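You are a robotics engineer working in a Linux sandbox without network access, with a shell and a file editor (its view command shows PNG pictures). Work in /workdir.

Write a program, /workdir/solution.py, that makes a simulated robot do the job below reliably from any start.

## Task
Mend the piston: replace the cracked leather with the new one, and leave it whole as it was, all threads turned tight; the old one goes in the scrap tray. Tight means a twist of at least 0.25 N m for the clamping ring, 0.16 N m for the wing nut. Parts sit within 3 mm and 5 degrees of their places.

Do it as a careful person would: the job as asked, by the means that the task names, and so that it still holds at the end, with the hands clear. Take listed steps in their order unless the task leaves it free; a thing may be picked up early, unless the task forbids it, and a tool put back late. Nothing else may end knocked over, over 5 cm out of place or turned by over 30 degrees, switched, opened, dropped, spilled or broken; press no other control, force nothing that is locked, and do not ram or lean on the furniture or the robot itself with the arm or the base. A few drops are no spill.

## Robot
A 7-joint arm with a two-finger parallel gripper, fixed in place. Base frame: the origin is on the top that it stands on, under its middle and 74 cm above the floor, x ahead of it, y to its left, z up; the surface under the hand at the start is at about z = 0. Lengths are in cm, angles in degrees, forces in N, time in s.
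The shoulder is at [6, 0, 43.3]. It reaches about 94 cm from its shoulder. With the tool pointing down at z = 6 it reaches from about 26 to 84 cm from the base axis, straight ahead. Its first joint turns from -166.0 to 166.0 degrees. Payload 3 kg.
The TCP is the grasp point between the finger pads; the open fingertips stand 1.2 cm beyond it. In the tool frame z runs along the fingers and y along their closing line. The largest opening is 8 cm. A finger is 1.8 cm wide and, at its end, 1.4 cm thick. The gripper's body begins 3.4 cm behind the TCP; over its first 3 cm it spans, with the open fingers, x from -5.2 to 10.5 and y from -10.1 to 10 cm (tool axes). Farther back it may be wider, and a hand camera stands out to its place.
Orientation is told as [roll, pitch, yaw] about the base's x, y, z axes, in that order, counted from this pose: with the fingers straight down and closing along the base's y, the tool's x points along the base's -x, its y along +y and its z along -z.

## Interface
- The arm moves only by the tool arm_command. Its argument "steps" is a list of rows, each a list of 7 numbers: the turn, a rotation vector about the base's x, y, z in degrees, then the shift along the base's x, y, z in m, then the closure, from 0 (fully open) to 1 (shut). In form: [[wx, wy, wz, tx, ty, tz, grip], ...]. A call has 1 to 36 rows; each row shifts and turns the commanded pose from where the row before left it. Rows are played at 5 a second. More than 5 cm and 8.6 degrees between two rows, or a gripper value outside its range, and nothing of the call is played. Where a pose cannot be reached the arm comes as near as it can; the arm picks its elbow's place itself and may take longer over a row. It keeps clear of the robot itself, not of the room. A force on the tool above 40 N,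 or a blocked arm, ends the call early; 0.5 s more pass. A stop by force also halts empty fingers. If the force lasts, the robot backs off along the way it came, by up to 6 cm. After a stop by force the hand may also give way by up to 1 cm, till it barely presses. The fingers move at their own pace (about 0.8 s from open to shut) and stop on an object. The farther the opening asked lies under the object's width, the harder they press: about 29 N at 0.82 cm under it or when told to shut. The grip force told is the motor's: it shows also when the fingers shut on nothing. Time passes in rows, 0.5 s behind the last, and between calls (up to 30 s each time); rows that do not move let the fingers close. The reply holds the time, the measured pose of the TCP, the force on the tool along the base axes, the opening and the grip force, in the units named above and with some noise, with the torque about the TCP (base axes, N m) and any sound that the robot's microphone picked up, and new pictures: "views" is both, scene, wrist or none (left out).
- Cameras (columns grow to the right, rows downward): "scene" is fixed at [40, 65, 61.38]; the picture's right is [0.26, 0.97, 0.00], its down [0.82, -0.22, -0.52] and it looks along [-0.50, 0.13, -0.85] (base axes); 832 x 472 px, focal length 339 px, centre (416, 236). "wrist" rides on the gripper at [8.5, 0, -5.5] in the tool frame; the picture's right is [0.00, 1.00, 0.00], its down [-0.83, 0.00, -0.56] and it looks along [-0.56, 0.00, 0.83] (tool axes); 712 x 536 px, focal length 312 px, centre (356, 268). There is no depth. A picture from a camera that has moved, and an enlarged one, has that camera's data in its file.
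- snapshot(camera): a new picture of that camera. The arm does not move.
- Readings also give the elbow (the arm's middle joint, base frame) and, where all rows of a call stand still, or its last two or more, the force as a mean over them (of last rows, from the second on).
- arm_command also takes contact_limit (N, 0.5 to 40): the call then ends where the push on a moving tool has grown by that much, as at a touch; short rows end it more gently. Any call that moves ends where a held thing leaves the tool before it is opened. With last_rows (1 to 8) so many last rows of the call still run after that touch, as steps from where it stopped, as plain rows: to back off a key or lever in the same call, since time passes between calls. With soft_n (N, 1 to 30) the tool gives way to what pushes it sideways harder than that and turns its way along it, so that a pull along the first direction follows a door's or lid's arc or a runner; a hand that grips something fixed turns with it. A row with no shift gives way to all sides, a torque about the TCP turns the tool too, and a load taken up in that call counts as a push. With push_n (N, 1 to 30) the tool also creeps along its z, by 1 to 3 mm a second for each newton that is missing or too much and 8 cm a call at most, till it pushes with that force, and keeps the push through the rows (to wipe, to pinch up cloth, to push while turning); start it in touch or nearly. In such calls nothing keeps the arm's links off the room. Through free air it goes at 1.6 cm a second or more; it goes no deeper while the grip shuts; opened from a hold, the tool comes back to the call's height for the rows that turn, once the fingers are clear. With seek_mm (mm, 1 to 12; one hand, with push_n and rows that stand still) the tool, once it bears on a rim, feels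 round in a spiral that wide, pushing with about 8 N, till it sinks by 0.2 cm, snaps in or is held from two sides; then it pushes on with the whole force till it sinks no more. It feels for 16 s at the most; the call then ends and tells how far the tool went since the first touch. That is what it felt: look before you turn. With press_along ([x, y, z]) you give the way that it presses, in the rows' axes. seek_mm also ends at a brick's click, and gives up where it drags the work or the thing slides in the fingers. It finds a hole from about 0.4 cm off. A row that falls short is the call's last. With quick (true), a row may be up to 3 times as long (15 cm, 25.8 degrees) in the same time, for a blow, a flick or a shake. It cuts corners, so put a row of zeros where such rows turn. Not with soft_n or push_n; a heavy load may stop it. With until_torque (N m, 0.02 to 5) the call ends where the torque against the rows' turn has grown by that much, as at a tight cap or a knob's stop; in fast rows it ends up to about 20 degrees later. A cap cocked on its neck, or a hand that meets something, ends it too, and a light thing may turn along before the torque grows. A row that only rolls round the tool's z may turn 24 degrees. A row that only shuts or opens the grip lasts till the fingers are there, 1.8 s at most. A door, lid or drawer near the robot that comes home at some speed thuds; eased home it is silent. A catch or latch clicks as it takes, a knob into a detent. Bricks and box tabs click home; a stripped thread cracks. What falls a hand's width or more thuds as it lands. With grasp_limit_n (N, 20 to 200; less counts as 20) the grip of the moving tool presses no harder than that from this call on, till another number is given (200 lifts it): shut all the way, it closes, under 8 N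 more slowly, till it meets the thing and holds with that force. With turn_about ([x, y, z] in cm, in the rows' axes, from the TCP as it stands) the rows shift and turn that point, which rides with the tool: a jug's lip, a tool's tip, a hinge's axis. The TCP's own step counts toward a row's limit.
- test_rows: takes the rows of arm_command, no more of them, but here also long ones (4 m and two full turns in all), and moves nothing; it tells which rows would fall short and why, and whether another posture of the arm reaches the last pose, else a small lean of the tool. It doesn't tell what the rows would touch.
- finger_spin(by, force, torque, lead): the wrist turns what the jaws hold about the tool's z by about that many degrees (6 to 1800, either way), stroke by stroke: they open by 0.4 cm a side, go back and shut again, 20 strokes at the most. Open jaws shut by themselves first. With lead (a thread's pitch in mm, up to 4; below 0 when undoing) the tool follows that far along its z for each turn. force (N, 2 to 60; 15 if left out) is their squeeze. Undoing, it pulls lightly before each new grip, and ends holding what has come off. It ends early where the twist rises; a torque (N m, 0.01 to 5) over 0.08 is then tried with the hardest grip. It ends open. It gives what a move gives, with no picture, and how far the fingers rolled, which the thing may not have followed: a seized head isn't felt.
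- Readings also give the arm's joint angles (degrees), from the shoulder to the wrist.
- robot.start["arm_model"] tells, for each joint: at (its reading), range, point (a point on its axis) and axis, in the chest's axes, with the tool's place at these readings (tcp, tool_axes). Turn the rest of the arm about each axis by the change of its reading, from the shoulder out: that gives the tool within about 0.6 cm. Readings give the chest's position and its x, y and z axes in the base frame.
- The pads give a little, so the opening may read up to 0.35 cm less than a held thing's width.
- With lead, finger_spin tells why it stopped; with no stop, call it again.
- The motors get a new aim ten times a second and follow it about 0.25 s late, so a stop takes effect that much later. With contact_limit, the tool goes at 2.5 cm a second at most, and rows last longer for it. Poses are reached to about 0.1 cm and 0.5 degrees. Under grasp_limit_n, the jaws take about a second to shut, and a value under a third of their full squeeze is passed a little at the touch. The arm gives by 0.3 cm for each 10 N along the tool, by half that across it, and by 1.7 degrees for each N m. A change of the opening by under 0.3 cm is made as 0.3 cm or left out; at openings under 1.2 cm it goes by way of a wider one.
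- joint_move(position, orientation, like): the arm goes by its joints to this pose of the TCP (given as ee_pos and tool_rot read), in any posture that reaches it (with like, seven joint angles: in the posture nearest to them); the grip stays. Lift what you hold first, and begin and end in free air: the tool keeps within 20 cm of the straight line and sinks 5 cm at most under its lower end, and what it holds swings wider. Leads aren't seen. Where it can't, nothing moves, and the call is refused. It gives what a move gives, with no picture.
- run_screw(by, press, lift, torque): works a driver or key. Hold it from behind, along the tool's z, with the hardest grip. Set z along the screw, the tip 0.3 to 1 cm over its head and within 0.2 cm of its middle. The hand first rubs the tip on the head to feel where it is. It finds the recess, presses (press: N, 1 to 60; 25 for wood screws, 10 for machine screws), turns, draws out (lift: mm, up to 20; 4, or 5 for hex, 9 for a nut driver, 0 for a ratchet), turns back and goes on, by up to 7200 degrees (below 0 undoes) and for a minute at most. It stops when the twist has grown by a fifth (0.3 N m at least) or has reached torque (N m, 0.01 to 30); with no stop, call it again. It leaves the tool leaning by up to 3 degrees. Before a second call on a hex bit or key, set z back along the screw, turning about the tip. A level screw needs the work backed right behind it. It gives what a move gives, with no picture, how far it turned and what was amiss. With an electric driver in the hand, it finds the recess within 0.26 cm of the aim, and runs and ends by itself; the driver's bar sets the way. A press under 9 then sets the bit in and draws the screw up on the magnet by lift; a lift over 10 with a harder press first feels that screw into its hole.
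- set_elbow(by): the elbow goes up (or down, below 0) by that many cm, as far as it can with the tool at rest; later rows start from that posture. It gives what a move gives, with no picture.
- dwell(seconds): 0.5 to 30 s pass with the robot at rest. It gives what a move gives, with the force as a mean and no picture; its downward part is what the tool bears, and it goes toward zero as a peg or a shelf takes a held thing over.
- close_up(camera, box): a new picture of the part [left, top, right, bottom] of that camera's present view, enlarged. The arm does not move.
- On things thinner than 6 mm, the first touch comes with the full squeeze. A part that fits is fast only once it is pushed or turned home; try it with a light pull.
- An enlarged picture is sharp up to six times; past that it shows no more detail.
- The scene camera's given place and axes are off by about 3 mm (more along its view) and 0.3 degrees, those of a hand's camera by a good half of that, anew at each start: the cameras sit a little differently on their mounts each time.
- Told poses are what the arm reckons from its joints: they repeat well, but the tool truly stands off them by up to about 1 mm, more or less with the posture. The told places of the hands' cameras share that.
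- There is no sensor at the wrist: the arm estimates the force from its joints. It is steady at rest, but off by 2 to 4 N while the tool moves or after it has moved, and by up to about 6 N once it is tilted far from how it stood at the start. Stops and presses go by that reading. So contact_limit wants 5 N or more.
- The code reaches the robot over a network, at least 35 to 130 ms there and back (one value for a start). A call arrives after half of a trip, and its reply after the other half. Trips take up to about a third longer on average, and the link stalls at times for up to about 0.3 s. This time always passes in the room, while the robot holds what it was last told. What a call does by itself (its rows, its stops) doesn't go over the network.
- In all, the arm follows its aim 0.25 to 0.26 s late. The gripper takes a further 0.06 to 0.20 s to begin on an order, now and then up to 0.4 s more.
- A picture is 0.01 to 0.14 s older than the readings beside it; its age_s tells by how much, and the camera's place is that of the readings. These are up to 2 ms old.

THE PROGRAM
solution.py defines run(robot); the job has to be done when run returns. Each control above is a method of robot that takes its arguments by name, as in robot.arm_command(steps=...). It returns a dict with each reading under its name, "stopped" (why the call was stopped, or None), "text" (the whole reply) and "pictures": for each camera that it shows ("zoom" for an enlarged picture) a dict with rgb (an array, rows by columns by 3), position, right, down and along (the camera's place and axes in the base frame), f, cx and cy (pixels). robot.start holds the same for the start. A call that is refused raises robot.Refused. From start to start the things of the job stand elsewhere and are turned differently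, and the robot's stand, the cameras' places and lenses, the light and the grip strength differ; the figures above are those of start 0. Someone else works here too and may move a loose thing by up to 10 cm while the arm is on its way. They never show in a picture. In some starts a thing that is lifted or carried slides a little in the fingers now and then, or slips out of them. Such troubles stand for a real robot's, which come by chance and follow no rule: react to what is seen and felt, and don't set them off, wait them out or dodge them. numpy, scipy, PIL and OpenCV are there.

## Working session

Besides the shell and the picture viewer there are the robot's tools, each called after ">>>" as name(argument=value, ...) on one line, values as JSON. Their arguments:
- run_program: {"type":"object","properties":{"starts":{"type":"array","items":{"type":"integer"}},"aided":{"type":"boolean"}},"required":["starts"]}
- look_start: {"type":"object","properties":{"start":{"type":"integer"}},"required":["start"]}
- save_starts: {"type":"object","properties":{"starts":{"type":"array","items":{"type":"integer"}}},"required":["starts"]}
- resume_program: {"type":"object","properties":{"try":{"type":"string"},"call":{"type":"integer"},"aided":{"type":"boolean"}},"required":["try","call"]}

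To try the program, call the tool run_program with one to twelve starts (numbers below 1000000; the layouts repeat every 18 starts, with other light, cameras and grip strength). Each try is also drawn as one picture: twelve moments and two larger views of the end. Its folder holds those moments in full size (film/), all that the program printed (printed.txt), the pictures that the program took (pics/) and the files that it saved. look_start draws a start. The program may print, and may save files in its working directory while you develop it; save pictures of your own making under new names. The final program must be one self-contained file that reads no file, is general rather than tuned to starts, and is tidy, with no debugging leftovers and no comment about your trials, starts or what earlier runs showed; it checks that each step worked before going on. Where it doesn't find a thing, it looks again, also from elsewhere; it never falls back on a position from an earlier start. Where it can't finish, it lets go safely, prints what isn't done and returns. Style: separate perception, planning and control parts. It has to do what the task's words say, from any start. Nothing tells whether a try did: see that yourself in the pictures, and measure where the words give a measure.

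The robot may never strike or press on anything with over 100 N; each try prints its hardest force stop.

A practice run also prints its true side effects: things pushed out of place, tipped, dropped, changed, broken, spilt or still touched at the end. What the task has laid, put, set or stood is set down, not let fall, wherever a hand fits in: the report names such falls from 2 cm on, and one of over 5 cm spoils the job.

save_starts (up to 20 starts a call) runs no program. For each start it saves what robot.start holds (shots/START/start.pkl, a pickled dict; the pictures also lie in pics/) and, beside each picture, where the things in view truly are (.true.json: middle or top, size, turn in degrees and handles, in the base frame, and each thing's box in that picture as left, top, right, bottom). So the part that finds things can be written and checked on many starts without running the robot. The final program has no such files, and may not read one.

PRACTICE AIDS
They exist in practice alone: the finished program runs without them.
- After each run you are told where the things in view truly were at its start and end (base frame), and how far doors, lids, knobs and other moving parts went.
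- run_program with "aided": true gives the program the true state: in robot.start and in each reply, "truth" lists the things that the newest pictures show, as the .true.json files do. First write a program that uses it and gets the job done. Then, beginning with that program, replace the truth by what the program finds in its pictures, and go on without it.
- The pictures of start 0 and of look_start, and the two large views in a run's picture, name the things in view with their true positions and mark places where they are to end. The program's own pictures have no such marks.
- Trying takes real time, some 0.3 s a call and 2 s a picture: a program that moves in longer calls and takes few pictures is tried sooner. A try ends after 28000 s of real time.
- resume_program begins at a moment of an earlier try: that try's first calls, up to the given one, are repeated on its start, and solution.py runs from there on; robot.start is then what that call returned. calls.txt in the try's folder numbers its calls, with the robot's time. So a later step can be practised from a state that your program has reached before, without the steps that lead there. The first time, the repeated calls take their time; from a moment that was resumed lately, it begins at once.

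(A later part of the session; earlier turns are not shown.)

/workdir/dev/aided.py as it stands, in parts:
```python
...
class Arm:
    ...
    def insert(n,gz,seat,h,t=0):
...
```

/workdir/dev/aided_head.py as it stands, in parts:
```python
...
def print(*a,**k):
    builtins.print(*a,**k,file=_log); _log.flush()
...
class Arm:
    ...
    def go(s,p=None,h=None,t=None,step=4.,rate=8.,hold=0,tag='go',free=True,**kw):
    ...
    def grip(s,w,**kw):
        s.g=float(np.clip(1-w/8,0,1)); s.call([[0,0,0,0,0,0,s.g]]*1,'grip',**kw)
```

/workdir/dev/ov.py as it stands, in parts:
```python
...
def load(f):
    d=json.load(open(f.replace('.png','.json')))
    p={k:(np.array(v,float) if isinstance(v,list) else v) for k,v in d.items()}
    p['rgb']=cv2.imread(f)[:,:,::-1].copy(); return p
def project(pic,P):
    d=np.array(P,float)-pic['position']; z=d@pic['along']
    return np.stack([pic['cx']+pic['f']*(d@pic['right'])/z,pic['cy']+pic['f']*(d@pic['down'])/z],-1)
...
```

```bash
cd /workdir; for r in 010 011 014; do echo == $r; ls runs/${r}_start5; (cat runs/${r}_start5/log.txt 2>/dev/null || cat runs/${r}_start5/printed.txt) | tail -42 | cut -c1-210; done
```

```text
== 010
calls.txt
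film
film.png
log.txt
printed.txt
solution.py
turn t 731.0 [52.05, 22.97, 10.2] [-0.3, -0.1, -0.8] F [0.3, -1.8, -0.6] M [0.36, 0.3, 0.03] w 4.77 34.2  
[0.137 0.09  0.06 ]
      clamping ring [52.0, 23.0, 7.8] yaw -166.0 tilt 0
turn t 735.1 [52.05, 22.97, 10.2] [-0.3, -0.1, -3.6] F [1.0, -0.7, -0.4] M [-0.03, 0.14, -0.01] w 4.77 34.6  
[0.073 0.187 0.013]
      clamping ring [52.0, 23.0, 7.8] yaw -169.0 tilt 0
turn t 739.3 [52.05, 22.96, 10.2] [-0.3, -0.1, -6.7] F [-0.1, -1.0, 0.7] M [0.12, 0.28, 0.06] w 4.77 34.8  
[ 0.143  0.197 -0.053]
      clamping ring [52.0, 23.0, 7.8] yaw -172.0 tilt 0
turn t 743.5 [52.05, 22.96, 10.2] [-0.3, -0.1, -9.6] F [-0.9, -0.7, -0.1] M [-0.04, 0.05, 0.17] w 4.77 35.2  
[0.037 0.083 0.123]
      clamping ring [52.0, 23.0, 7.8] yaw -175.0 tilt 0
turn t 747.7 [52.05, 22.96, 10.2] [-0.3, -0.1, -12.3] F [-1.0, -0.6, -0.1] M [-0.04, 0.03, 0.19] w 4.77 34.6  
[0.073 0.01  0.203]
      clamping ring [52.0, 23.0, 7.8] yaw -178.0 tilt 0
turn t 751.8 [52.05, 22.95, 10.2] [-0.3, -0.1, -15.1] F [0.8, -0.4, 0.6] M [-0.07, 0.22, 0.51] w 4.77 35.0  
[0.067 0.247 0.277]
      clamping ring [52.0, 23.0, 7.8] yaw 180.0 tilt 0
turn t 756.0 [52.05, 22.95, 10.2] [-0.3, -0.1, -17.7] F [0.3, -1.4, 1.6] M [-0.01, 0.19, 0.59] w 4.77 34.9  
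[-0.153  0.323  0.147]
      clamping ring [52.0, 23.0, 7.8] yaw 178.0 tilt 0
turn t 760.2 [52.04, 22.96, 10.2] [-0.3, 0.0, -20.3] F [-0.8, -1.0, 0.9] M [-0.06, 0.03, 0.82] w 4.77 35.2  
[-0.16   0.113  0.637]
      clamping ring [52.0, 23.0, 7.8] yaw 176.0 tilt 0
turn t 764.4 [52.04, 22.95, 10.2] [-0.3, 0.0, -23.2] F [-0.6, -1.7, 0.0] M [0.05, 0.02, 0.86] w 4.8 35.4  
[ 0.13  -0.043  0.507]
      clamping ring [52.0, 23.0, 7.8] yaw 175.0 tilt 0
turn t 768.6 [52.02, 22.95, 10.2] [-0.3, 0.0, -26.4] F [-0.4, -1.4, -0.1] M [-0.03, 0.05, 0.71] w 4.83 35.0  
[-0.26   0.207  0.223]
      clamping ring [52.0, 23.0, 7.8] yaw 175.0 tilt 0
turn t 772.8 [52.02, 22.96, 10.2] [-0.3, 0.0, -29.5] F [-0.5, -1.8, -0.4] M [0.11, 0.04, 0.7] w 4.86 35.4  
[-0.23   0.307  0.123]
      clamping ring [52.0, 23.0, 7.8] yaw 174.0 tilt 0
turn t 777.0 [52.07, 22.93, 10.19] [-0.3, 0.1, -32.5] F [-0.3, -1.6, 0.6] M [-0.06, 0.18, 0.58] w 4.9 34.9  
[0.087 0.08  0.37 ]
      clamping ring [52.0, 23.0, 7.8] yaw 174.0 tilt 0
turn t 781.1 [52.05, 22.94, 10.19] [-0.3, 0.1, -35.6] F [-0.5, -1.3, 0.0] M [0.1, -0.02, 0.53] w 4.9 35.4  
[-0.1    0.187  0.18 ]
      clamping ring [52.0, 23.0, 7.8] yaw 174.0 tilt 0
open t 785.5 [52.03, 22.96, 10.18] [-0.5, -0.3, -36.5] F [-0.3, -0.5, 0.7] M [0.01, 0.06, 0.09] w 6.8 0.0  
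[0.    0.067 0.08 ]
      clamping ring [52.0, 23.0, 7.8] yaw 174.0 tilt 0
== 011
calls.txt
film
film.png
log.txt
printed.txt
solution.py
 t 206.2 [51.95, 23.0, 10.96] [-0.2, 0.1, 0.3] F [0.1, -0.2, -0.3] M [-0.02, 0.08, 0.03] w 6.75 0.0  
 t 207.2 [51.95, 23.03, 10.17] [-0.2, 0.1, 0.3] F [-1.0, 0.0, 0.6] M [0.07, -0.02, 0.12] w 6.75 0.1  
 t 208.1 [51.98, 22.94, 10.16] [-0.2, 0.1, 0.3] F [-0.9, 0.0, 0.1] M [0.02, 0.04, 0.07] w 6.75 0.1  
 t 209.1 [52.02, 23.09, 10.15] [-0.2, 0.1, 0.3] F [-1.0, 0.7, -1.1] M [-0.01, 0.06, 0.03] w 6.75 0.1  
grip t 211.4 [52.04, 23.02, 10.18] [-0.2, 0.1, 0.3] F [-0.6, -0.1, -0.8] M [0.38, -0.01, 0.15] w 4.9 35.5  
S 0.3 part 0.0 7.8 Mz -0.13 0.22 Mxy [-0.38, 0.02] Fz -0.8 w 4.9  
S 0.3 part 0.0 7.8 Mz 0.28 0.09 Mxy [0.31, -0.02] Fz -0.8 w 4.9  
S 2.0 part 2.0 7.8 Mz -0.15 -0.09 Mxy [-0.38, -0.05] Fz -0.4 w 4.9  
S 3.9 part 4.0 7.8 Mz -0.03 0.005 Mxy [0.07, 0.14] Fz 0.2 w 4.9  
S 6.2 part 6.0 7.8 Mz 0.13 0.08 Mxy [0.1, 0.03] Fz 0.2 w 4.9  
S 8.3 part 8.0 7.8 Mz -0.14 -0.075 Mxy [-0.06, 0.03] Fz 2.1 w 4.9  
S 10.1 part 10.0 7.8 Mz -0.02 0.035 Mxy [0.17, 0.01] Fz 3.0 w 4.9  
S 12.3 part 12.0 7.8 Mz 0.02 0.015 Mxy [-0.17, 0.0] Fz 3.9 w 4.9  
S 14.3 part 14.0 7.8 Mz 0.16 0.17 Mxy [0.14, 0.04] Fz 3.1 w 4.9  
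S 16.1 part 16.0 7.8 Mz 0.11 0.08 Mxy [-0.39, -0.05] Fz 3.8 w 4.9  
S 18.2 part 18.0 7.8 Mz 0.08 0.175 Mxy [0.01, 0.02] Fz 3.6 w 4.9  
S 20.4 part 20.0 7.8 Mz 0.1 0.06 Mxy [0.31, 0.16] Fz 2.9 w 4.9  
S 22.2 part 22.0 7.8 Mz -0.03 0.04 Mxy [0.24, 0.06] Fz 2.6 w 4.9  
S 24.1 part 24.0 7.8 Mz 0.06 -0.01 Mxy [-0.29, 0.05] Fz 2.9 w 4.9  
S 22.6 part 22.0 7.8 Mz -0.03 -0.07 Mxy [0.22, 0.13] Fz 1.9 w 4.9  
S 20.4 part 20.0 7.8 Mz -0.02 0.03 Mxy [0.13, 0.07] Fz 0.6 w 4.9  
S 18.4 part 18.0 7.8 Mz 0.13 0.11 Mxy [0.11, 0.03] Fz -0.8 w 4.9  
S 16.5 part 16.0 7.8 Mz 0.1 0.095 Mxy [-0.23, -0.1] Fz 0.9 w 4.9  
S 14.3 part 14.0 7.8 Mz -0.11 -0.075 Mxy [-0.17, 0.1] Fz 1.0 w 4.9  
S 12.3 part 12.0 7.8 Mz -0.1 -0.035 Mxy [0.25, 0.02] Fz 0.1 w 4.9  
S 10.3 part 10.0 7.8 Mz -0.12 -0.075 Mxy [-0.17, 0.07] Fz 1.1 w 4.9  
S 8.3 part 8.0 7.8 Mz -0.01 0.04 Mxy [-0.21, -0.02] Fz -0.2 w 4.9  
S 6.3 part 6.0 7.8 Mz 0.04 0.065 Mxy [-0.18, 0.03] Fz 3.4 w 4.9  
S 4.8 part 4.0 7.8 Mz 0.2 0.085 Mxy [0.02, -0.06] Fz 0.4 w 4.9  
S 2.5 part 3.0 7.8 Mz 0.17 -0.075 Mxy [0.19, -0.06] Fz -1.0 w 4.9  
S 0.4 part 2.0 7.8 Mz 0.07 -0.185 Mxy [0.06, 0.07] Fz 2.4 w 4.9  
S -1.2 part 2.0 7.8 Mz 0.16 0.03 Mxy [0.07, 0.01] Fz 0.4 w 4.88  
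S -3.9 part 2.0 7.8 Mz 0.05 -0.01 Mxy [-0.04, -0.02] Fz -0.3 w 4.86  
S -5.6 part 3.0 7.8 Mz -0.05 -0.095 Mxy [0.16, 0.18] Fz 3.7 w 4.83  
S -7.7 part 3.0 7.8 Mz 0.11 0.055 Mxy [0.24, -0.01] Fz 2.8 w 4.82  
S -9.6 part 3.0 7.8 Mz 0.12 -0.05 Mxy [0.07, 0.05] Fz 0.4 w 4.78  
S -11.4 part 3.0 7.8 Mz 0.21 -0.035 Mxy [0.0, 0.07] Fz 1.9 w 4.77  
S -13.2 part 2.0 7.8 Mz 0.07 0.07 Mxy [-0.39, 0.16] Fz 0.8 w 4.77  
S -15.1 part 0.0 7.8 Mz 0.39 0.09 Mxy [-0.14, 0.09] Fz 1.5 w 4.77  
open t 312.1 [52.04, 23.03, 10.19] [-0.2, 0.2, -15.9] F [-0.2, -0.7, -0.5] M [0.08, 0.0, 0.06] w 6.77 0.1  
[0.077 0.007 0.05 ]
== 014
calls.txt
film
film.png
log.txt
printed.txt
solution.py
 t 205.3 [51.96, 22.94, 18.93] [-0.1, -0.1, -0.2] F [-0.5, -1.4, 0.1] M [0.19, 0.07, 0.13] w 7.25 0.1  
 t 206.1 [51.93, 23.05, 18.94] [-0.1, -0.1, 0.3] F [0.2, -1.3, 0.4] M [0.18, 0.07, 0.1] w 7.25 0.1  
hold t 206.9 [51.93, 23.05, 18.93] [-0.1, -0.1, 0.3] F [0.2, -1.3, 0.5] M [0.17, 0.1, 0.09] w 7.25 0.0  
hold t 207.7 [51.93, 23.05, 18.93] [-0.1, -0.1, 0.3] F [0.2, -1.3, 0.3] M [0.18, 0.07, 0.09] w 7.25 0.0  
hold t 208.8 [51.93, 23.05, 18.93] [-0.1, -0.1, 0.3] F [0.2, -1.4, 0.5] M [0.19, 0.06, 0.07] w 7.25 0.1  
hold t 210.6 [51.93, 23.05, 18.93] [-0.1, -0.1, 0.3] F [0.1, -1.4, 0.4] M [0.17, 0.06, 0.09] w 7.25 0.0  
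hold t 213.4 [51.93, 23.05, 18.93] [-0.1, -0.1, 0.3] F [0.2, -1.4, 0.4] M [0.21, 0.07, 0.09] w 7.25 0.1  
dw t 217.7 [51.93, 23.05, 18.93] [-0.1, -0.1, 0.3] F [0.3, -1.4, 0.4] M [0.21, 0.08, 0.09] w 7.25 0.2  
cmd [52.02 23.   19.  ] t 218.7 [51.93, 23.05, 18.93] [-0.1, -0.1, 0.3] F [0.2, -1.4, 0.3] M [0.2, 0.07, 0.09] w 7.25 0.0  
cmd [52.04 23.   19.  ] t 219.6 [51.93, 23.05, 18.93] [-0.1, -0.1, 0.3] F [0.2, -1.3, 0.4] M [0.2, 0.07, 0.09] w 7.25 0.2  
cmd [52.06 23.   19.  ] t 220.6 [52.0, 23.05, 18.94] [-0.1, -0.1, 0.3] F [-1.0, -0.5, 1.3] M [0.0, -0.03, 0.06] w 7.25 0.0  
cmd [52.11 23.   19.  ] t 221.6 [52.0, 23.05, 18.94] [-0.1, -0.1, 0.3] F [-1.0, -0.5, 1.3] M [0.0, -0.01, 0.05] w 7.25 0.0  
cmd [52.06 23.   19.  ] t 222.6 [52.0, 23.05, 18.94] [-0.1, -0.1, 0.3] F [-1.1, -0.4, 1.4] M [-0.01, -0.01, 0.08] w 7.25 0.0  
cmd [52.04 23.   19.  ] t 223.5 [52.0, 23.05, 18.94] [-0.1, -0.1, 0.3] F [-1.0, -0.4, 1.4] M [-0.02, -0.01, 0.05] w 7.25 0.0  
cmd [52.02 23.   19.  ] t 224.5 [52.0, 23.05, 18.94] [-0.1, -0.1, 0.3] F [-1.0, -0.5, 1.4] M [0.03, -0.01, 0.04] w 7.25 0.1  
cmd [52.02 23.02 19.  ] t 225.5 [52.0, 23.05, 18.94] [-0.1, -0.1, 0.3] F [-1.0, -0.5, 1.4] M [0.02, -0.01, 0.05] w 7.25 0.1  
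cmd [52.02 23.04 19.  ] t 226.4 [52.0, 23.05, 18.94] [-0.1, -0.1, 0.3] F [-0.9, -0.5, 1.4] M [0.02, -0.01, 0.08] w 7.25 0.1  
cmd [52.02 23.09 19.  ] t 227.4 [51.97, 23.13, 18.94] [-0.1, -0.1, 0.3] F [-0.5, 0.0, 0.2] M [-0.03, 0.05, 0.06] w 7.25 0.1  
cmd [52.02 23.04 19.  ] t 228.4 [51.97, 23.13, 18.94] [-0.1, -0.1, 0.3] F [-0.4, 0.0, 0.1] M [-0.02, 0.05, 0.04] w 7.25 0.1  
cmd [52.02 23.02 19.  ] t 229.3 [52.02, 23.05, 18.93] [-0.1, -0.1, 0.3] F [-0.9, 0.0, 0.0] M [-0.02, 0.01, 0.04] w 7.25 0.0  
cmd [52.02 23.   19.  ] t 230.3 [52.02, 23.05, 18.93] [-0.1, -0.1, 0.3] F [-0.9, 0.0, 0.0] M [-0.04, 0.02, 0.05] w 7.25 0.0  
cmd [52.02 23.   18.95] t 231.3 [52.02, 23.05, 18.93] [-0.1, -0.1, 0.3] F [-0.9, 0.0, 0.0] M [-0.03, 0.05, 0.03] w 7.25 0.0  
cmd [52.02 23.   18.9 ] t 232.3 [51.93, 22.99, 18.82] [-0.1, -0.1, 0.3] F [-0.8, -0.5, 1.2] M [0.04, 0.13, 0.07] w 7.25 0.0  
cmd [52.02 23.   18.95] t 233.2 [51.93, 23.01, 18.92] [-0.1, -0.1, 0.3] F [0.1, -0.8, 0.6] M [0.04, 0.13, 0.02] w 7.25 0.1  
down [52.02 23.   18.95] t 234.8 [51.99, 23.0, 18.13] [-0.1, -0.1, 0.3] F [-0.7, 0.6, -0.2] M [-0.03, 0.03, 0.05] w 7.25 0.0  
down [52.02 23.   18.15] t 236.4 [51.99, 23.06, 17.26] [-0.1, -0.1, 0.3] F [-0.9, -0.5, 0.6] M [0.04, -0.02, 0.1] w 7.25 0.1  
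down [52.02 23.   17.35] t 237.9 [51.93, 23.05, 16.46] [-0.1, -0.1, 0.3] F [-1.3, -0.9, -0.3] M [0.17, -0.06, 0.06] w 7.25 0.1  
down [52.02 23.   16.55] t 239.5 [51.99, 23.02, 15.69] [-0.1, -0.1, 0.3] F [-0.3, -0.2, -0.2] M [-0.1, 0.12, 0.17] w 7.25 0.1  
down [52.02 23.   15.75] t 241.1 [51.95, 23.03, 14.9] [-0.1, -0.1, 0.3] F [-1.0, -0.8, 1.2] M [0.09, -0.03, 0.12] w 7.25 0.1  
 t 241.8 [51.89, 23.01, 17.91] [-0.1, -0.1, 0.3] F [0.3, 0.0, -0.3] M [0.06, 0.08, 0.06] w 7.25 0.0  
again t 243.0 [51.98, 23.02, 14.88] [-0.1, -0.1, 0.3] F [0.4, -0.6, 0.5] M [-0.03, 0.13, 0.06] w 7.25 0.1  
 t 243.8 [51.92, 23.05, 17.9] [0.0, -0.2, 0.3] F [0.0, -1.0, -0.9] M [0.12, 0.07, -0.02] w 7.25 0.1  
again t 245.0 [51.9, 22.97, 14.86] [-0.1, -0.1, 0.3] F [-0.1, -0.5, 0.6] M [0.03, 0.06, 0.06] w 7.25 0.0  
 t 245.7 [51.93, 22.99, 17.88] [-0.1, -0.1, 0.4] F [0.6, -0.2, -0.2] M [0.07, 0.19, 0.04] w 7.25 0.0  
again t 246.9 [51.92, 22.99, 14.94] [-0.1, -0.1, 0.3] F [-0.8, -0.2, 0.3] M [0.06, -0.04, 0.01] w 7.25 0.0  
```

```bash
cd /workdir; cat > dev/col.py <<'E'
import sys; sys.path.insert(0,'dev')
from ov import *
import pickle
def truth(s):
    T={}
    for c in ('wrist','scene'):
        for t in json.load(open(f'shots/{s}/pics/000_{c}.true.json'))['things']: T[t['name']]=t
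    return T
def ch(c): c=np.array(c,float)+1; return np.array([np.log(c[0]/c[1]),np.log(c[2]/c[1]),np.log(c[1])])
def samp(p,pts):
    uv=project(p,pts); ok=(uv[:,0]>0)&(uv[:,0]<711)&(uv[:,1]>0)&(uv[:,1]<345)
    if ok.sum()<len(pts)*0.5: return None
    uv=uv[ok].astype(int); return ch(np.median(p['rgb'][uv[:,1],uv[:,0]],0))
a=np.linspace(0,2*np.pi,40,endpoint=False)
circ=lambda c,r,z:np.stack([c[0]+r*np.cos(a),c[1]+r*np.sin(a),0*a+z],1)
np.set_printoptions(precision=2,suppress=True,linewidth=200,floatmode='fixed',sign=' ')
for s in range(18):
    p=load(f'shots/{s}/pics/000_wrist.png'); T=truth(s)
    P=T['wing nut']['centre']; N=T['new leather']['centre']; tr=T['pist scrap']['top']
    fin=ch(np.median(np.concatenate([p['rgb'][470:500,60:100].reshape(-1,3),p['rgb'][470:500,612:652].reshape(-1,3)]),0))
    w=samp(p,circ(P,11,0)); 
    if w is None: w=samp(p,circ(N,6,0))
    if w is None: w=samp(p,circ(tr,11,0))
    f=lambda x: '       -           ' if x is None else str(x-w)
    print(s,'wood',w,'fing',f(fin),'leath',f(samp(p,circ(N,1.6,0.5))),'rim',f(samp(p,circ(N,2.72,1.7))),'red',f(samp(p,circ(P,2.5,9.7))),'tray',f(samp(p,circ(tr,2,0.4))))
E
python3 dev/col.py
```

```text
0 wood [ 0.27 -0.41  4.77] fing [-0.23  0.33  0.27] leath [ 0.20 -0.17 -0.41] rim [ 0.09 -0.10 -0.19] red [ 0.47  0.14 -0.75] tray [-0.47  0.72 -0.41]
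1 wood [ 0.22 -0.41  4.62] fing [-0.23  0.30  0.20] leath        -            rim        -            red        -            tray        -           
2 wood [ 0.21 -0.34  4.84] fing [-0.21  0.31  0.10] leath [ 0.22 -0.16 -0.47] rim [ 0.09 -0.02 -0.06] red [ 0.53  0.12 -0.78] tray [-0.55  0.75 -0.39]
3 wood [ 0.21 -0.33  4.98] fing [-0.18  0.31  0.12] leath [ 0.11 -0.12 -0.31] rim [ 0.17 -0.05 -0.29] red [ 0.57  0.12 -0.83] tray        -           
4 wood [ 0.18 -0.30  4.95] fing [-0.17  0.30  0.27] leath [ 0.20 -0.11 -0.56] rim [ 0.12 -0.08 -0.46] red [ 0.47  0.14 -0.65] tray [-0.54  0.74 -0.55]
5 wood [ 0.16 -0.29  4.61] fing [-0.21  0.31  0.09] leath [ 0.14 -0.09 -0.24] rim        -            red [ 0.44  0.09 -0.81] tray        -           
6 wood [ 0.22 -0.37  4.81] fing [-0.19  0.35  0.21] leath [ 0.20 -0.16 -0.28] rim [ 0.14 -0.08 -0.17] red [ 0.40  0.15 -0.90] tray [-0.40  0.65 -0.22]
7 wood [ 0.28 -0.35  4.67] fing [-0.24  0.34  0.50] leath [ 0.17 -0.21 -0.26] rim [ 0.16 -0.36 -0.55] red [ 0.50  0.10 -0.92] tray        -           
8 wood [ 0.24 -0.41  4.83] fing [-0.18  0.34  0.07] leath [ 0.22 -0.16 -0.35] rim [ 0.11 -0.04 -0.02] red [ 0.52  0.09 -0.75] tray        -           
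9 wood [ 0.24 -0.41  4.62] fing [-0.23  0.34  0.46] leath        -            rim        -            red        -            tray [-0.43  0.66 -0.14]
10 wood [ 0.19 -0.34  4.93] fing [-0.18  0.31  0.14] leath [ 0.20 -0.13 -0.34] rim [ 0.14 -0.09 -0.10] red [ 0.64  0.13 -0.86] tray [-0.52  0.73 -0.45]
11 wood [ 0.23 -0.40  4.85] fing [-0.21  0.33  0.22] leath [ 0.19 -0.19 -0.26] rim [ 0.16 -0.15 -0.35] red [ 0.61  0.13 -0.76] tray [-0.54  0.76 -0.53]
12 wood [ 0.18 -0.36  5.03] fing [-0.19  0.34  0.16] leath [ 0.21 -0.17 -0.34] rim [ 0.10 -0.05 -0.10] red [ 0.51  0.12 -0.77] tray        -           
13 wood [ 0.28 -0.42  4.70] fing [-0.21  0.35  0.20] leath [ 0.21 -0.22 -0.48] rim [ 0.14 -0.12 -0.25] red [ 0.64  0.07 -0.81] tray [-0.55  0.78 -0.54]
14 wood [ 0.32 -0.45  4.77] fing [-0.23  0.35  0.37] leath [ 0.21 -0.18 -0.36] rim [ 0.09 -0.07 -0.09] red [ 0.54  0.07 -0.92] tray        -           
15 wood [ 0.29 -0.50  4.76] fing [-0.22  0.33  0.25] leath        -            rim        -            red [ 0.47  0.07 -0.83] tray        -           
16 wood [ 0.29 -0.43  4.62] fing [-0.24  0.36  0.46] leath [ 0.20 -0.20 -0.31] rim [ 0.16 -0.23 -0.31] red [ 0.45  0.11 -0.78] tray [-0.56  0.76 -0.34]
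17 wood [ 0.24 -0.39  4.75] fing [-0.20  0.30  0.03] leath [ 0.23  0.10 -1.02] rim [ 0.57  0.07 -0.99] red [ 0.41  0.11 -0.78] tray        -           
```

```bash
cd /workdir; cat runs/*/log.txt runs/*/printed.txt runs/*/calls.txt 2>/dev/null | grep -o "stopped.*" | sed 's/row [0-9]*/row N/; s/[0-9.]\+ N/X N/' | cut -c1-330 | sort | uniq -c | sort -rn | head -30; head -c 1200 runs/016_start1/calls.txt; python3 - <<'E'
import pickle
d=pickle.load(open('/workdir/shots/1/start.pkl','rb')); print(d['text']); print({k:(v if k!='rgb' else (v.shape,v.dtype)) for k,v in d['pictures']['wrist'].items()})
E
```

```text
     47 stopped in row N: the force on the tool changed by as much as was aske 
     36 stopped in row N: the force on the tool changed by as much as was asked; the commanded pose now lies on the row's line, as far along as the tool got
     20 stopped in row N: it sank and bears again, or is held from two sides;  
     14 stopped in row N: the force on the tool passed its limit at X N (the  
     13 stopped in row N: the force on the tool changed by as much as was ask 
      4 stopped in row N: the held thing left the tool; the commanded pose is  
      3 stopped in row N: the torque grew by the amount asked; the commanded pose is now the measured one
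      3 stopped in row N: the force on the tool passed its limit at X N (the readings are from after the stop); the commanded pose is now the measured one
      3 stopped in row N: it sank and bears again, or is held from two sides; the commanded pose is now the measured one']
      3 stopped in row N: it sank and bears again, or is held from two sides; the commanded pose is now the measured one
      2 stopped in row N: the torque grew by the amount asked; the commanded p 
      2 stopped in row N: the held thing left the tool; the commanded pose is now the measured one 
      1 stopped in row N: the torque grew by the amount asked; the commanded  
      1 stopped in row N: the held thing left the tool; the commanded pose is 
1 2.3 s arm_command
2 2.5 s snapshot
3 2.6 s snapshot
4 2.7 s snapshot
5 3.5 s arm_command
6 4.7 s arm_command
7 5.7 s arm_command
8 7.5 s arm_command
9 8.3 s arm_command
10 9.7 s arm_command
11 12.1 s arm_command
12 13.3 s arm_command
13 14.1 s arm_command
14 15.7 s arm_command
15 18.1 s arm_command
16 19.3 s arm_command
17 21.7 s arm_command
18 22.9 s arm_command
19 23.7 s arm_command
20 25.1 s arm_command
21 27.5 s arm_command
22 28.7 s arm_command
23 31.2 s arm_command
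24 32.4 s arm_command
25 33.2 s arm_command
26 34.4 s arm_command
27 36.8 s arm_command
28 38.4 s arm_command
29 40.8 s arm_command
30 42.0 s arm_command
31 42.9 s arm_command
32 44.7 s arm_command
33 47.0 s arm_command
34 48.5 s arm_command
35 50.8 s arm_command
36 52.0 s arm_command
37 52.8 s arm_command
38 54.6 s arm_command
39 57.0 s arm_command
40 58.4 s arm_command
41 60.8 s arm_command
42 62.0 s arm_command
43 62.8 s arm_command
44 64.0 s arm_command
45 66.4 s arm_command
46 67.8 s arm_command
47 70.2 s arm_command
48 71.4 s arm_command
49 72.2 s arm_command
50 73.4 s arm_command
51 75.8 s arm_command
52 77.2 s arm_command
53 79.7 s arm_command
54 80.9 s arm_command
55 81.7 s arm_command
56 83.5 s arm_commt: 0.0
ee_pos: [32.16, 41.65, 34.03]
tool_rot: [0.0, 0.0, -0.1]
contact_force: [0.0, 0.0, 0.0]
moment: [0.0, 0.0, 0.0]
gripper_width: 8.0
grasp_force: 0.0
joint angles: [56.6, -2.5, 1.3, 136.1, 0.1, 46.4, 57.9]
elbow: [9.61, 5.8, 75.2]
chest position: [0.03, -0.0, 43.27]
chest axes: [[1.0, -0.0004, 0.0], [0.0004, 1.0, 0.0], [0.0, 0.0, 1.0]]
{'position': array([23.59, 41.7 , 39.54]), 'right': array([-2.e-04,  1.e+00, -5.e-04]), 'down': array([8.265e-01, 4.000e-04, 5.628e-01]), 'along': array([ 5.628e-01, -3.000e-04, -8.265e-01]), 'f': 311.6, 'cx': 356.0, 'cy': 268.0, 'age_s': 0.017, 'rgb': ((536, 712, 3), dtype('uint8'))}
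```

```bash
mkdir -p /workdir/src /workdir/data; cd /workdir; cat > dev/cap_head.py <<'E'
import pickle, cv2
_n=[0]
def cap(a,tag,target=None,radius=None):
    r=a.r
    if target is None:
        rep=r.snapshot(camera='wrist'); pic=rep['pictures']['wrist']
    else:
        d=a.rot.T@(np.array(target,float)-a.pos)-[8.5,0,-5.5]
        z=d@[-0.5624,0,0.827]; u=356+311.6*d[1]/z; v=268+311.6*(d@[-0.827,0,-0.5624])/z
        h=min(max(311.6*radius/z,45),268); w=h*712/536
        u=np.clip(u,w,712-w); v=np.clip(v,h,536-h)
        rep=r.close_up(camera='wrist',box=[int(u-w),int(v-h),int(u+w),int(v+h)]); pic=rep['pictures']['zoom']
    for t in rep.get('truth',[]): a.T[t['name']]=t
    pic=dict(pic); pic['rgb']=cv2.imencode('.png',pic['rgb'])[1]
    pickle.dump(dict(tag=tag,pic=pic,reading={k:v for k,v in a.last.items() if k!='pictures'},keys=list(rep),truth=dict(a.T)),open(f'cap_{_n[0]:03d}_{tag}.pkl','wb')); _n[0]+=1
E
cat > dev/c1.py <<'E'
def run(robot):
    a=Arm(robot); up=lambda z:np.array([0,0,z]); c=lambda n:np.array(a.T[n]['centre'],float)
    cap(a,'start')
    if 'wing nut' not in a.T:
        a.go([*a.p[:2],max(38,a.p[2])]); a.go([48,15,40]); cap(a,'scan')
    P=c('wing nut')*[1,1,0]; py=a.T['wing nut']['yaw']; b=math.degrees(math.atan2(P[1],P[0]-6))
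    Rb=Rot.from_euler('z',b,degrees=True).as_matrix()
    a.go([*a.p[:2],max(38,a.p[2])])
    for k,(u,v) in enumerate([(2,0),(8,18),(22,0),(2,-20)]):
        q=P+Rb@[u,v,38]; r=math.hypot(q[0]-6,q[1])
        if r>66: q[:2]=[6,0]+(q[:2]-[6,0])*66/r
        a.go(q,math.degrees(math.atan2(q[1],q[0]-6)),20); cap(a,f'survey{k}')
    a.go(P+up(30),py-45,38); a.go(P+up(18)); cap(a,'cal0',P+up(9.7),5.0)
    a.go(P+up(18),py,0); cap(a,'cal1',P+up(10.5),5)
    a.go(h=py+90,rate=20); cap(a,'cal2',P+up(10.5),5)
    a.go(h=py+180,rate=20); cap(a,'cal3',P+up(10.5),5)
    a.go(P+up(13.2)); cap(a,'cal4',P+up(11.5),4)
    a.go(h=py,rate=20); cap(a,'cal5',P+up(11.5),4)
    a.grip(0); a.grip(6); a.grip(0,grasp_limit_n=50); a.grip(6);  a.grip(0,grasp_limit_n=100); a.grip(7)
    a.go(P+up(20))
E
cat dev/aided_head.py dev/cap_head.py dev/c1.py > solution.py; tail -5 dev/aided_head.py | cut -c1-150
```

```text
            s.p=p; s.R=R; s.h=h; s.t=t
            if free: s.p=p+0.5*(s.pos-p)
        return s.last['stopped']
    def grip(s,w,**kw):
        s.g=float(np.clip(1-w/8,0,1)); s.call([[0,0,0,0,0,0,s.g]]*1,'grip',**kw)
```

>>> run_program(starts=[0,1,2,3,4,5,6,7,8,9,10,11], aided=true)

```text
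start 0: the program ran to its end; ended at 30 s after 30 calls; force stops 0; side effects: none; picture: runs/018_start0/film.png
truly, at the start (base frame, cm): new leather middle [28.3, 59.8, 0.9], turned -61.0 degrees; valve rubber middle [20.5, 46.0, 9.4], turned 45.0 degrees; valve weight middle [20.5, 46.0, 10.4], turned 45.0 degrees; clamping ring middle [20.5, 46.0, 7.8], turned 45.0 degrees; wing nut middle [20.5, 46.0, 13.0], turned 45.0 degrees; cracked leather middle [20.5, 46.0, 6.9], turned 45.0 degrees; pist scrap top [41.9, 75.2, 0.4], turned 83.0 degrees; leaflet middle [-11.2, 55.1, 13.3], turned 36.0 degrees
truly, at the end (base frame, cm): new leather middle [28.3, 59.8, 0.9], turned -61.0 degrees; valve rubber middle [20.5, 46.0, 9.4], turned 45.0 degrees; valve weight middle [20.5, 46.0, 10.4], turned 45.0 degrees; clamping ring middle [20.5, 46.0, 7.8], turned 45.0 degrees; wing nut middle [20.5, 46.0, 13.0], turned 45.0 degrees; cracked leather middle [20.5, 46.0, 6.9], turned 45.0 degrees; pist scrap top [41.9, 75.2, 0.4], turned 83.0 degrees; leaflet middle [-11.2, 55.1, 13.3], turned 36.0 degrees; scrap tray middle [41.9, 75.2, 1.3], turned 83.0 degrees

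start 1: the program ran to its end; ended at 31 s after 30 calls; force stops 0; side effects: none; picture: runs/018_start1/film.png
truly, at the start (base frame, cm): new leather middle [70.6, 5.1, 0.9], turned -84.0 degrees; valve rubber middle [57.0, 13.0, 9.4], turned 0.0 degrees; valve weight middle [57.0, 13.0, 10.4], turned 0.0 degrees; clamping ring middle [57.0, 13.0, 7.8], turned 0.0 degrees; wing nut middle [57.0, 13.0, 13.0], turned 0.0 degrees; cracked leather middle [57.0, 13.0, 6.9], turned 0.0 degrees; pist scrap top [82.3, 13.6, 0.4], turned 104.0 degrees; leaflet middle [23.5, 42.8, 13.3], turned 0.0 degrees
truly, at the end (base frame, cm): new leather middle [70.6, 5.1, 0.9], turned -84.0 degrees; valve rubber middle [57.0, 13.0, 9.4], turned 0.0 degrees; valve weight middle [57.0, 13.0, 10.4], turned 0.0 degrees; clamping ring middle [57.0, 13.0, 7.8], turned 0.0 degrees; wing nut middle [57.0, 13.0, 13.0], turned 0.0 degrees; cracked leather middle [57.0, 13.0, 6.9], turned 0.0 degrees; pist scrap top [82.3, 13.6, 0.4], turned 104.0 degrees; scrap tray middle [82.3, 13.6, 1.3], turned 104.0 degrees; parts rest middle [30.0, 10.0, 1.1], turned 0.0 degrees

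start 2: the program ran to its end; ended at 32 s after 30 calls; force stops 0; side effects: none; picture: runs/018_start2/film.png
truly, at the start (base frame, cm): new leather middle [59.8, 31.0, 0.9], turned 36.0 degrees; valve rubber middle [42.0, 23.0, 9.4], turned 0.0 degrees; valve weight middle [42.0, 23.0, 10.4], turned 0.0 degrees; clamping ring middle [42.0, 23.0, 7.8], turned 0.0 degrees; wing nut middle [42.0, 23.0, 13.0], turned 0.0 degrees; cracked leather middle [42.0, 23.0, 6.9], turned 0.0 degrees; pist scrap top [69.3, 10.7, 0.4], turned 98.0 degrees; scrap tray middle [69.3, 10.7, 1.3], turned 98.0 degrees
truly, at the end (base frame, cm): new leather middle [59.8, 31.0, 0.9], turned 36.0 degrees; valve rubber middle [42.0, 23.0, 9.4], turned 0.0 degrees; valve weight middle [42.0, 23.0, 10.4], turned 0.0 degrees; clamping ring middle [42.0, 23.0, 7.8], turned 0.0 degrees; wing nut middle [42.0, 23.0, 13.0], turned 0.0 degrees; cracked leather middle [42.0, 23.0, 6.9], turned 0.0 degrees; pist scrap top [69.3, 10.7, 0.4], turned 98.0 degrees; parts rest middle [15.0, 20.0, 1.1], turned 0.0 degrees; leaflet middle [18.9, 48.3, 13.3], turned 10.0 degrees; scrap tray middle [69.3, 10.7, 1.3], turned 98.0 degrees

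start 3: the program ran to its end; ended at 31 s after 30 calls; force stops 0; side effects: none; picture: runs/018_start3/film.png
truly, at the start (base frame, cm): new leather middle [55.6, 25.4, 0.9], turned -133.0 degrees; valve rubber middle [47.0, 23.0, 9.4], turned 0.0 degrees; valve weight middle [47.0, 23.0, 10.4], turned 0.0 degrees; clamping ring middle [47.0, 23.0, 7.8], turned 0.0 degrees; wing nut middle [47.0, 23.0, 13.0], turned 0.0 degrees; cracked leather middle [47.0, 23.0, 6.9], turned 0.0 degrees; pist scrap top [85.3, 24.5, 0.4], turned -14.0 degrees; leaflet middle [27.6, 48.3, 13.3], turned -4.0 degrees; parts rest middle [20.0, 20.0, 1.1], turned 0.0 degrees
truly, at the end (base frame, cm): new leather middle [55.6, 25.4, 0.9], turned -133.0 degrees; valve rubber middle [47.0, 23.0, 9.4], turned 0.0 degrees; valve weight middle [47.0, 23.0, 10.4], turned 0.0 degrees; clamping ring middle [47.0, 23.0, 7.8], turned 0.0 degrees; wing nut middle [47.0, 23.0, 13.0], turned 0.0 degrees; cracked leather middle [47.0, 23.0, 6.9], turned 0.0 degrees; pist scrap top [85.3, 24.5, 0.4], turned -14.0 degrees; parts rest middle [20.0, 20.0, 1.1], turned 0.0 degrees; leaflet middle [27.6, 48.3, 13.3], turned -4.0 degrees; scrap tray middle [85.3, 24.5, 1.3], turned -14.0 degrees

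start 4: the program ran to its end; ended at 30 s after 30 calls; force stops 0; side effects: none; picture: runs/018_start4/film.png
truly, at the start (base frame, cm): new leather middle [60.6, 22.4, 0.9], turned 67.0 degrees; valve rubber middle [52.0, 8.0, 9.4], turned 0.0 degrees; valve weight middle [52.0, 8.0, 10.4], turned 0.0 degrees; clamping ring middle [52.0, 8.0, 7.8], turned 0.0 degrees; wing nut middle [52.0, 8.0, 13.0], turned 0.0 degrees; cracked leather middle [52.0, 8.0, 6.9], turned 0.0 degrees; pist scrap top [78.5, 9.1, 0.4], turned 95.0 degrees; parts rest middle [25.0, 5.0, 1.1], turned 0.0 degrees
truly, at the end (base frame, cm): new leather middle [60.6, 22.4, 0.9], turned 67.0 degrees; valve rubber middle [52.0, 8.0, 9.4], turned 0.0 degrees; valve weight middle [52.0, 8.0, 10.4], turned 0.0 degrees; clamping ring middle [52.0, 8.0, 7.8], turned 0.0 degrees; wing nut middle [52.0, 8.0, 13.0], turned 0.0 degrees; cracked leather middle [52.0, 8.0, 6.9], turned 0.0 degrees; pist scrap top [78.5, 9.1, 0.4], turned 95.0 degrees; scrap tray middle [78.5, 9.1, 1.3], turned 95.0 degrees; parts rest middle [25.0, 5.0, 1.1], turned 0.0 degrees; leaflet middle [14.9, 30.6, 13.3], turned -5.0 degrees

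start 5: the program ran to its end; ended at 30 s after 30 calls; force stops 0; side effects: none; picture: runs/018_start5/film.png
truly, at the start (base frame, cm): new leather middle [66.3, 19.7, 0.9], turned -71.0 degrees; valve rubber middle [52.0, 23.0, 9.4], turned 0.0 degrees; valve weight middle [52.0, 23.0, 10.4], turned 0.0 degrees; clamping ring middle [52.0, 23.0, 7.8], turned 0.0 degrees; wing nut middle [52.0, 23.0, 13.0], turned 0.0 degrees; cracked leather middle [52.0, 23.0, 6.9], turned 0.0 degrees; pist scrap top [86.0, 20.5, 0.4], turned 1.0 degrees; leaflet middle [37.6, 45.7, 13.3], turned -8.0 degrees; parts rest middle [25.0, 20.0, 1.1], turned 0.0 degrees
truly, at the end (base frame, cm): new leather middle [66.3, 19.7, 0.9], turned -71.0 degrees; valve rubber middle [52.0, 23.0, 9.4], turned 0.0 degrees; valve weight middle [52.0, 23.0, 10.4], turned 0.0 degrees; clamping ring middle [52.0, 23.0, 7.8], turned 0.0 degrees; wing nut middle [52.0, 23.0, 13.0], turned 0.0 degrees; cracked leather middle [52.0, 23.0, 6.9], turned 0.0 degrees; pist scrap top [86.0, 20.5, 0.4], turned 1.0 degrees; leaflet middle [37.6, 45.7, 13.3], turned -8.0 degrees; parts rest middle [25.0, 20.0, 1.1], turned 0.0 degrees; scrap tray middle [86.0, 20.5, 1.3], turned 1.0 degrees

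start 6: the program ran to its end; ended at 31 s after 30 calls; force stops 0; side effects: none; picture: runs/018_start6/film.png
truly, at the start (base frame, cm): new leather middle [57.4, 8.9, 0.9], turned 98.0 degrees; valve rubber middle [37.0, 23.0, 9.4], turned 0.0 degrees; valve weight middle [37.0, 23.0, 10.4], turned 0.0 degrees; clamping ring middle [37.0, 23.0, 7.8], turned 0.0 degrees; wing nut middle [37.0, 23.0, 13.0], turned 0.0 degrees; cracked leather middle [37.0, 23.0, 6.9], turned 0.0 degrees; pist scrap top [60.8, 24.2, 0.4], turned -33.0 degrees
truly, at the end (base frame, cm): new leather middle [57.4, 8.9, 0.9], turned 98.0 degrees; valve rubber middle [37.0, 23.0, 9.4], turned 0.0 degrees; valve weight middle [37.0, 23.0, 10.4], turned 0.0 degrees; clamping ring middle [37.0, 23.0, 7.8], turned 0.0 degrees; wing nut middle [37.0, 23.0, 13.0], turned 0.0 degrees; cracked leather middle [37.0, 23.0, 6.9], turned 0.0 degrees; pist scrap top [60.8, 24.2, 0.4], turned -33.0 degrees; scrap tray middle [60.8, 24.2, 1.3], turned -33.0 degrees; parts rest middle [10.0, 20.0, 1.1], turned 0.0 degrees; leaflet middle [5.8, 49.2, 13.3], turned 20.0 degrees

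start 7: the program ran to its end; ended at 33 s after 30 calls; force stops 0; side effects: none; picture: runs/018_start7/film.png
truly, at the start (base frame, cm): new leather middle [61.9, 1.2, 0.9], turned -107.0 degrees; valve rubber middle [52.0, 13.0, 9.4], turned 0.0 degrees; valve weight middle [52.0, 13.0, 10.4], turned 0.0 degrees; clamping ring middle [52.0, 13.0, 7.8], turned 0.0 degrees; wing nut middle [52.0, 13.0, 13.0], turned 0.0 degrees; cracked leather middle [52.0, 13.0, 6.9], turned 0.0 degrees; pist scrap top [81.5, 22.2, 0.4], turned -18.0 degrees
truly, at the end (base frame, cm): new leather middle [61.9, 1.2, 0.9], turned -107.0 degrees; valve rubber middle [52.0, 13.0, 9.4], turned 0.0 degrees; valve weight middle [52.0, 13.0, 10.4], turned 0.0 degrees; clamping ring middle [52.0, 13.0, 7.8], turned 0.0 degrees; wing nut middle [52.0, 13.0, 13.0], turned 0.0 degrees; cracked leather middle [52.0, 13.0, 6.9], turned 0.0 degrees; pist scrap top [81.5, 22.2, 0.4], turned -18.0 degrees; leaflet middle [32.9, 34.0, 13.3], turned -5.0 degrees; parts rest middle [25.0, 10.0, 1.1], turned 0.0 degrees; scrap tray middle [81.5, 22.2, 1.3], turned -18.0 degrees

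start 8: the program ran to its end; ended at 31 s after 30 calls; force stops 0; side effects: none; picture: runs/018_start8/film.png
truly, at the start (base frame, cm): new leather middle [62.9, 10.2, 0.9], turned 63.0 degrees; valve rubber middle [52.0, 8.0, 9.4], turned 0.0 degrees; valve weight middle [52.0, 8.0, 10.4], turned 0.0 degrees; clamping ring middle [52.0, 8.0, 7.8], turned 0.0 degrees; wing nut middle [52.0, 8.0, 13.0], turned 0.0 degrees; cracked leather middle [52.0, 8.0, 6.9], turned 0.0 degrees; pist scrap top [84.8, 13.7, 0.4], turned -48.0 degrees; parts rest middle [25.0, 5.0, 1.1], turned 0.0 degrees; leaflet middle [19.1, 28.7, 13.3], turned -6.0 degrees
truly, at the end (base frame, cm): new leather middle [62.9, 10.2, 0.9], turned 63.0 degrees; valve rubber middle [52.0, 8.0, 9.4], turned 0.0 degrees; valve weight middle [52.0, 8.0, 10.4], turned 0.0 degrees; clamping ring middle [52.0, 8.0, 7.8], turned 0.0 degrees; wing nut middle [52.0, 8.0, 13.0], turned 0.0 degrees; cracked leather middle [52.0, 8.0, 6.9], turned 0.0 degrees; pist scrap top [84.8, 13.7, 0.4], turned -48.0 degrees; parts rest middle [25.0, 5.0, 1.1], turned 0.0 degrees; scrap tray middle [84.8, 13.7, 1.3], turned -48.0 degrees; leaflet middle [19.1, 28.7, 13.3], turned -6.0 degrees

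start 9: the program ran to its end; ended at 33 s after 30 calls; force stops 0; side effects: none; picture: runs/018_start9/film.png
truly, at the start (base frame, cm): new leather middle [44.7, 41.0, 0.9], turned -83.0 degrees; valve rubber middle [37.0, 23.0, 9.4], turned 0.0 degrees; valve weight middle [37.0, 23.0, 10.4], turned 0.0 degrees; clamping ring middle [37.0, 23.0, 7.8], turned 0.0 degrees; wing nut middle [37.0, 23.0, 13.0], turned 0.0 degrees; cracked leather middle [37.0, 23.0, 6.9], turned 0.0 degrees; pist scrap top [53.7, 22.0, 0.4], turned -156.0 degrees; scrap tray middle [53.7, 22.0, 1.3], turned -156.0 degrees
truly, at the end (base frame, cm): new leather middle [44.7, 41.0, 0.9], turned -83.0 degrees; valve rubber middle [37.0, 23.0, 9.4], turned 0.0 degrees; valve weight middle [37.0, 23.0, 10.4], turned 0.0 degrees; clamping ring middle [37.0, 23.0, 7.8], turned 0.0 degrees; wing nut middle [37.0, 23.0, 13.0], turned 0.0 degrees; cracked leather middle [37.0, 23.0, 6.9], turned 0.0 degrees; pist scrap top [53.7, 22.0, 0.4], turned -156.0 degrees; scrap tray middle [53.7, 22.0, 1.3], turned -156.0 degrees; parts rest middle [10.0, 20.0, 1.1], turned 0.0 degrees; leaflet middle [4.0, 42.0, 13.3], turned 10.0 degrees

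start 10: the program ran to its end; ended at 30 s after 30 calls; force stops 0; side effects: none; picture: runs/018_start10/film.png
truly, at the start (base frame, cm): new leather middle [53.4, 29.1, 0.9], turned -144.0 degrees; valve rubber middle [42.0, 23.0, 9.4], turned 0.0 degrees; valve weight middle [42.0, 23.0, 10.4], turned 0.0 degrees; clamping ring middle [42.0, 23.0, 7.8], turned 0.0 degrees; wing nut middle [42.0, 23.0, 13.0], turned 0.0 degrees; cracked leather middle [42.0, 23.0, 6.9], turned 0.0 degrees; pist scrap top [69.4, 26.8, 0.4], turned 126.0 degrees; scrap tray middle [69.4, 26.8, 1.3], turned 126.0 degrees; leaflet middle [23.1, 48.4, 13.3], turned 10.0 degrees
truly, at the end (base frame, cm): new leather middle [53.4, 29.1, 0.9], turned -144.0 degrees; valve rubber middle [42.0, 23.0, 9.4], turned 0.0 degrees; valve weight middle [42.0, 23.0, 10.4], turned 0.0 degrees; clamping ring middle [42.0, 23.0, 7.8], turned 0.0 degrees; wing nut middle [42.0, 23.0, 13.0], turned 0.0 degrees; cracked leather middle [42.0, 23.0, 6.9], turned 0.0 degrees; pist scrap top [69.4, 26.8, 0.4], turned 126.0 degrees; leaflet middle [23.1, 48.4, 13.3], turned 10.0 degrees; parts rest middle [15.0, 20.0, 1.1], turned 0.0 degrees; scrap tray middle [69.4, 26.8, 1.3], turned 126.0 degrees

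start 11: the program ran to its end; ended at 32 s after 30 calls; force stops 0; side effects: none; picture: runs/018_start11/film.png
truly, at the start (base frame, cm): new leather middle [69.0, 15.1, 0.9], turned -44.0 degrees; valve rubber middle [47.0, 18.0, 9.4], turned 0.0 degrees; valve weight middle [47.0, 18.0, 10.4], turned 0.0 degrees; clamping ring middle [47.0, 18.0, 7.8], turned 0.0 degrees; wing nut middle [47.0, 18.0, 13.0], turned 0.0 degrees; cracked leather middle [47.0, 18.0, 6.9], turned 0.0 degrees; pist scrap top [75.0, 29.9, 0.4], turned 36.0 degrees
truly, at the end (base frame, cm): new leather middle [69.0, 15.1, 0.9], turned -44.0 degrees; valve rubber middle [47.0, 18.0, 9.4], turned 0.0 degrees; valve weight middle [47.0, 18.0, 10.4], turned 0.0 degrees; clamping ring middle [47.0, 18.0, 7.8], turned 0.0 degrees; wing nut middle [47.0, 18.0, 13.0], turned 0.0 degrees; cracked leather middle [47.0, 18.0, 6.9], turned 0.0 degrees; pist scrap top [75.0, 29.9, 0.4], turned 36.0 degrees; parts rest middle [20.0, 15.0, 1.1], turned 0.0 degrees; scrap tray middle [75.0, 29.9, 1.3], turned 36.0 degrees; leaflet middle [9.4, 38.3, 13.3], turned 14.0 degrees
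```

```bash
cd /workdir; tail -8 runs/018_start3/log.txt | cut -c1-140; cat > dev/caps.py <<'E'
import pickle,glob,cv2,numpy as np
def caps(pattern):
    out=[]
    for f in sorted(glob.glob(pattern)):
        d=pickle.load(open(f,'rb')); d['pic']['rgb']=cv2.imdecode(d['pic']['rgb'],1); d['file']=f; out.append(d)
    return out
def montage(f,ims,cols,sc):
    ims=[cv2.resize(i,None,fx=sc,fy=sc,interpolation=cv2.INTER_AREA) for i in ims]
    h=max(i.shape[0] for i in ims); w=max(i.shape[1] for i in ims); rows=(len(ims)+cols-1)//cols
    M=np.zeros((rows*h,cols*w,3),np.uint8)
    for k,i in enumerate(ims): M[k//cols*h:k//cols*h+i.shape[0],k%cols*w:k%cols*w+i.shape[1]]=i if i.ndim==3 else i[...,None]
    cv2.imwrite(f,M[:,:,::-1])
E
python3 - <<'E'
import sys; sys.path.insert(0,'dev')
from caps import *
ims=[d['pic']['rgb'] for s in (0,3,5,7,9) for d in caps(f'runs/018_start{s}/cap_*survey*.pkl')]
montage('pics/a.png',ims,4,0.55)
c=caps('runs/018_start3/cap_*cal*.pkl'); print(c[0]['keys'],[ (d['pic']['rgb'].shape,d['pic']['f']) for d in c])
ims=[d['pic']['rgb'] for s in (0,3,7) for d in caps(f'runs/018_start{s}/cap_*cal*.pkl')]
montage('pics/b.png',ims,6,0.42)
E
```

```text
go t 22.8 [46.95, 22.91, 13.18] [0.2, -0.1, -0.2] F [-0.7, 1.1, 0.5] Mz 0.12 w 8.0 0.0   
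grip t 24.3 [46.92, 22.97, 13.27] [0.2, -0.1, 0.0] F [0.1, 2.9, 0.2] Mz 0.14 w 1.93 33.9   
grip t 25.4 [46.95, 22.89, 13.25] [0.2, -0.1, 0.0] F [-0.2, 1.5, 0.0] Mz 0.11 w 5.94 0.2   
grip t 26.8 [46.96, 22.97, 13.25] [0.2, -0.1, 0.1] F [-0.2, 3.6, 0.1] Mz 0.15 w 1.93 34.3   
grip t 27.9 [46.97, 22.9, 13.25] [0.2, -0.1, 0.1] F [-0.2, 1.4, 0.1] Mz 0.13 w 5.94 0.1   
grip t 29.1 [46.97, 22.98, 13.26] [0.3, -0.2, 0.1] F [-0.2, 3.6, -0.1] Mz 0.16 w 1.93 33.7   
grip t 30.5 [46.94, 22.87, 13.24] [0.2, -0.2, 0.1] F [0.3, 1.0, 0.2] Mz 0.1 w 7.03 0.1   
go t 31.4 [46.95, 22.93, 20.05] [0.2, -0.2, 0.1] F [1.9, -1.8, -0.1] Mz -0.05 w 7.03 0.1   
['stopped', 'text', '3.02 times; it has an f, cx and cy of its own', 'truth', 'pictures'] [((536, 712, 3), 940.1), ((536, 712, 3), 831.0), ((536, 712, 3), 834.1), ((536, 712, 3), 834.1), ((536, 712, 3), 715.7), ((536, 712, 3), 719.9)]
```

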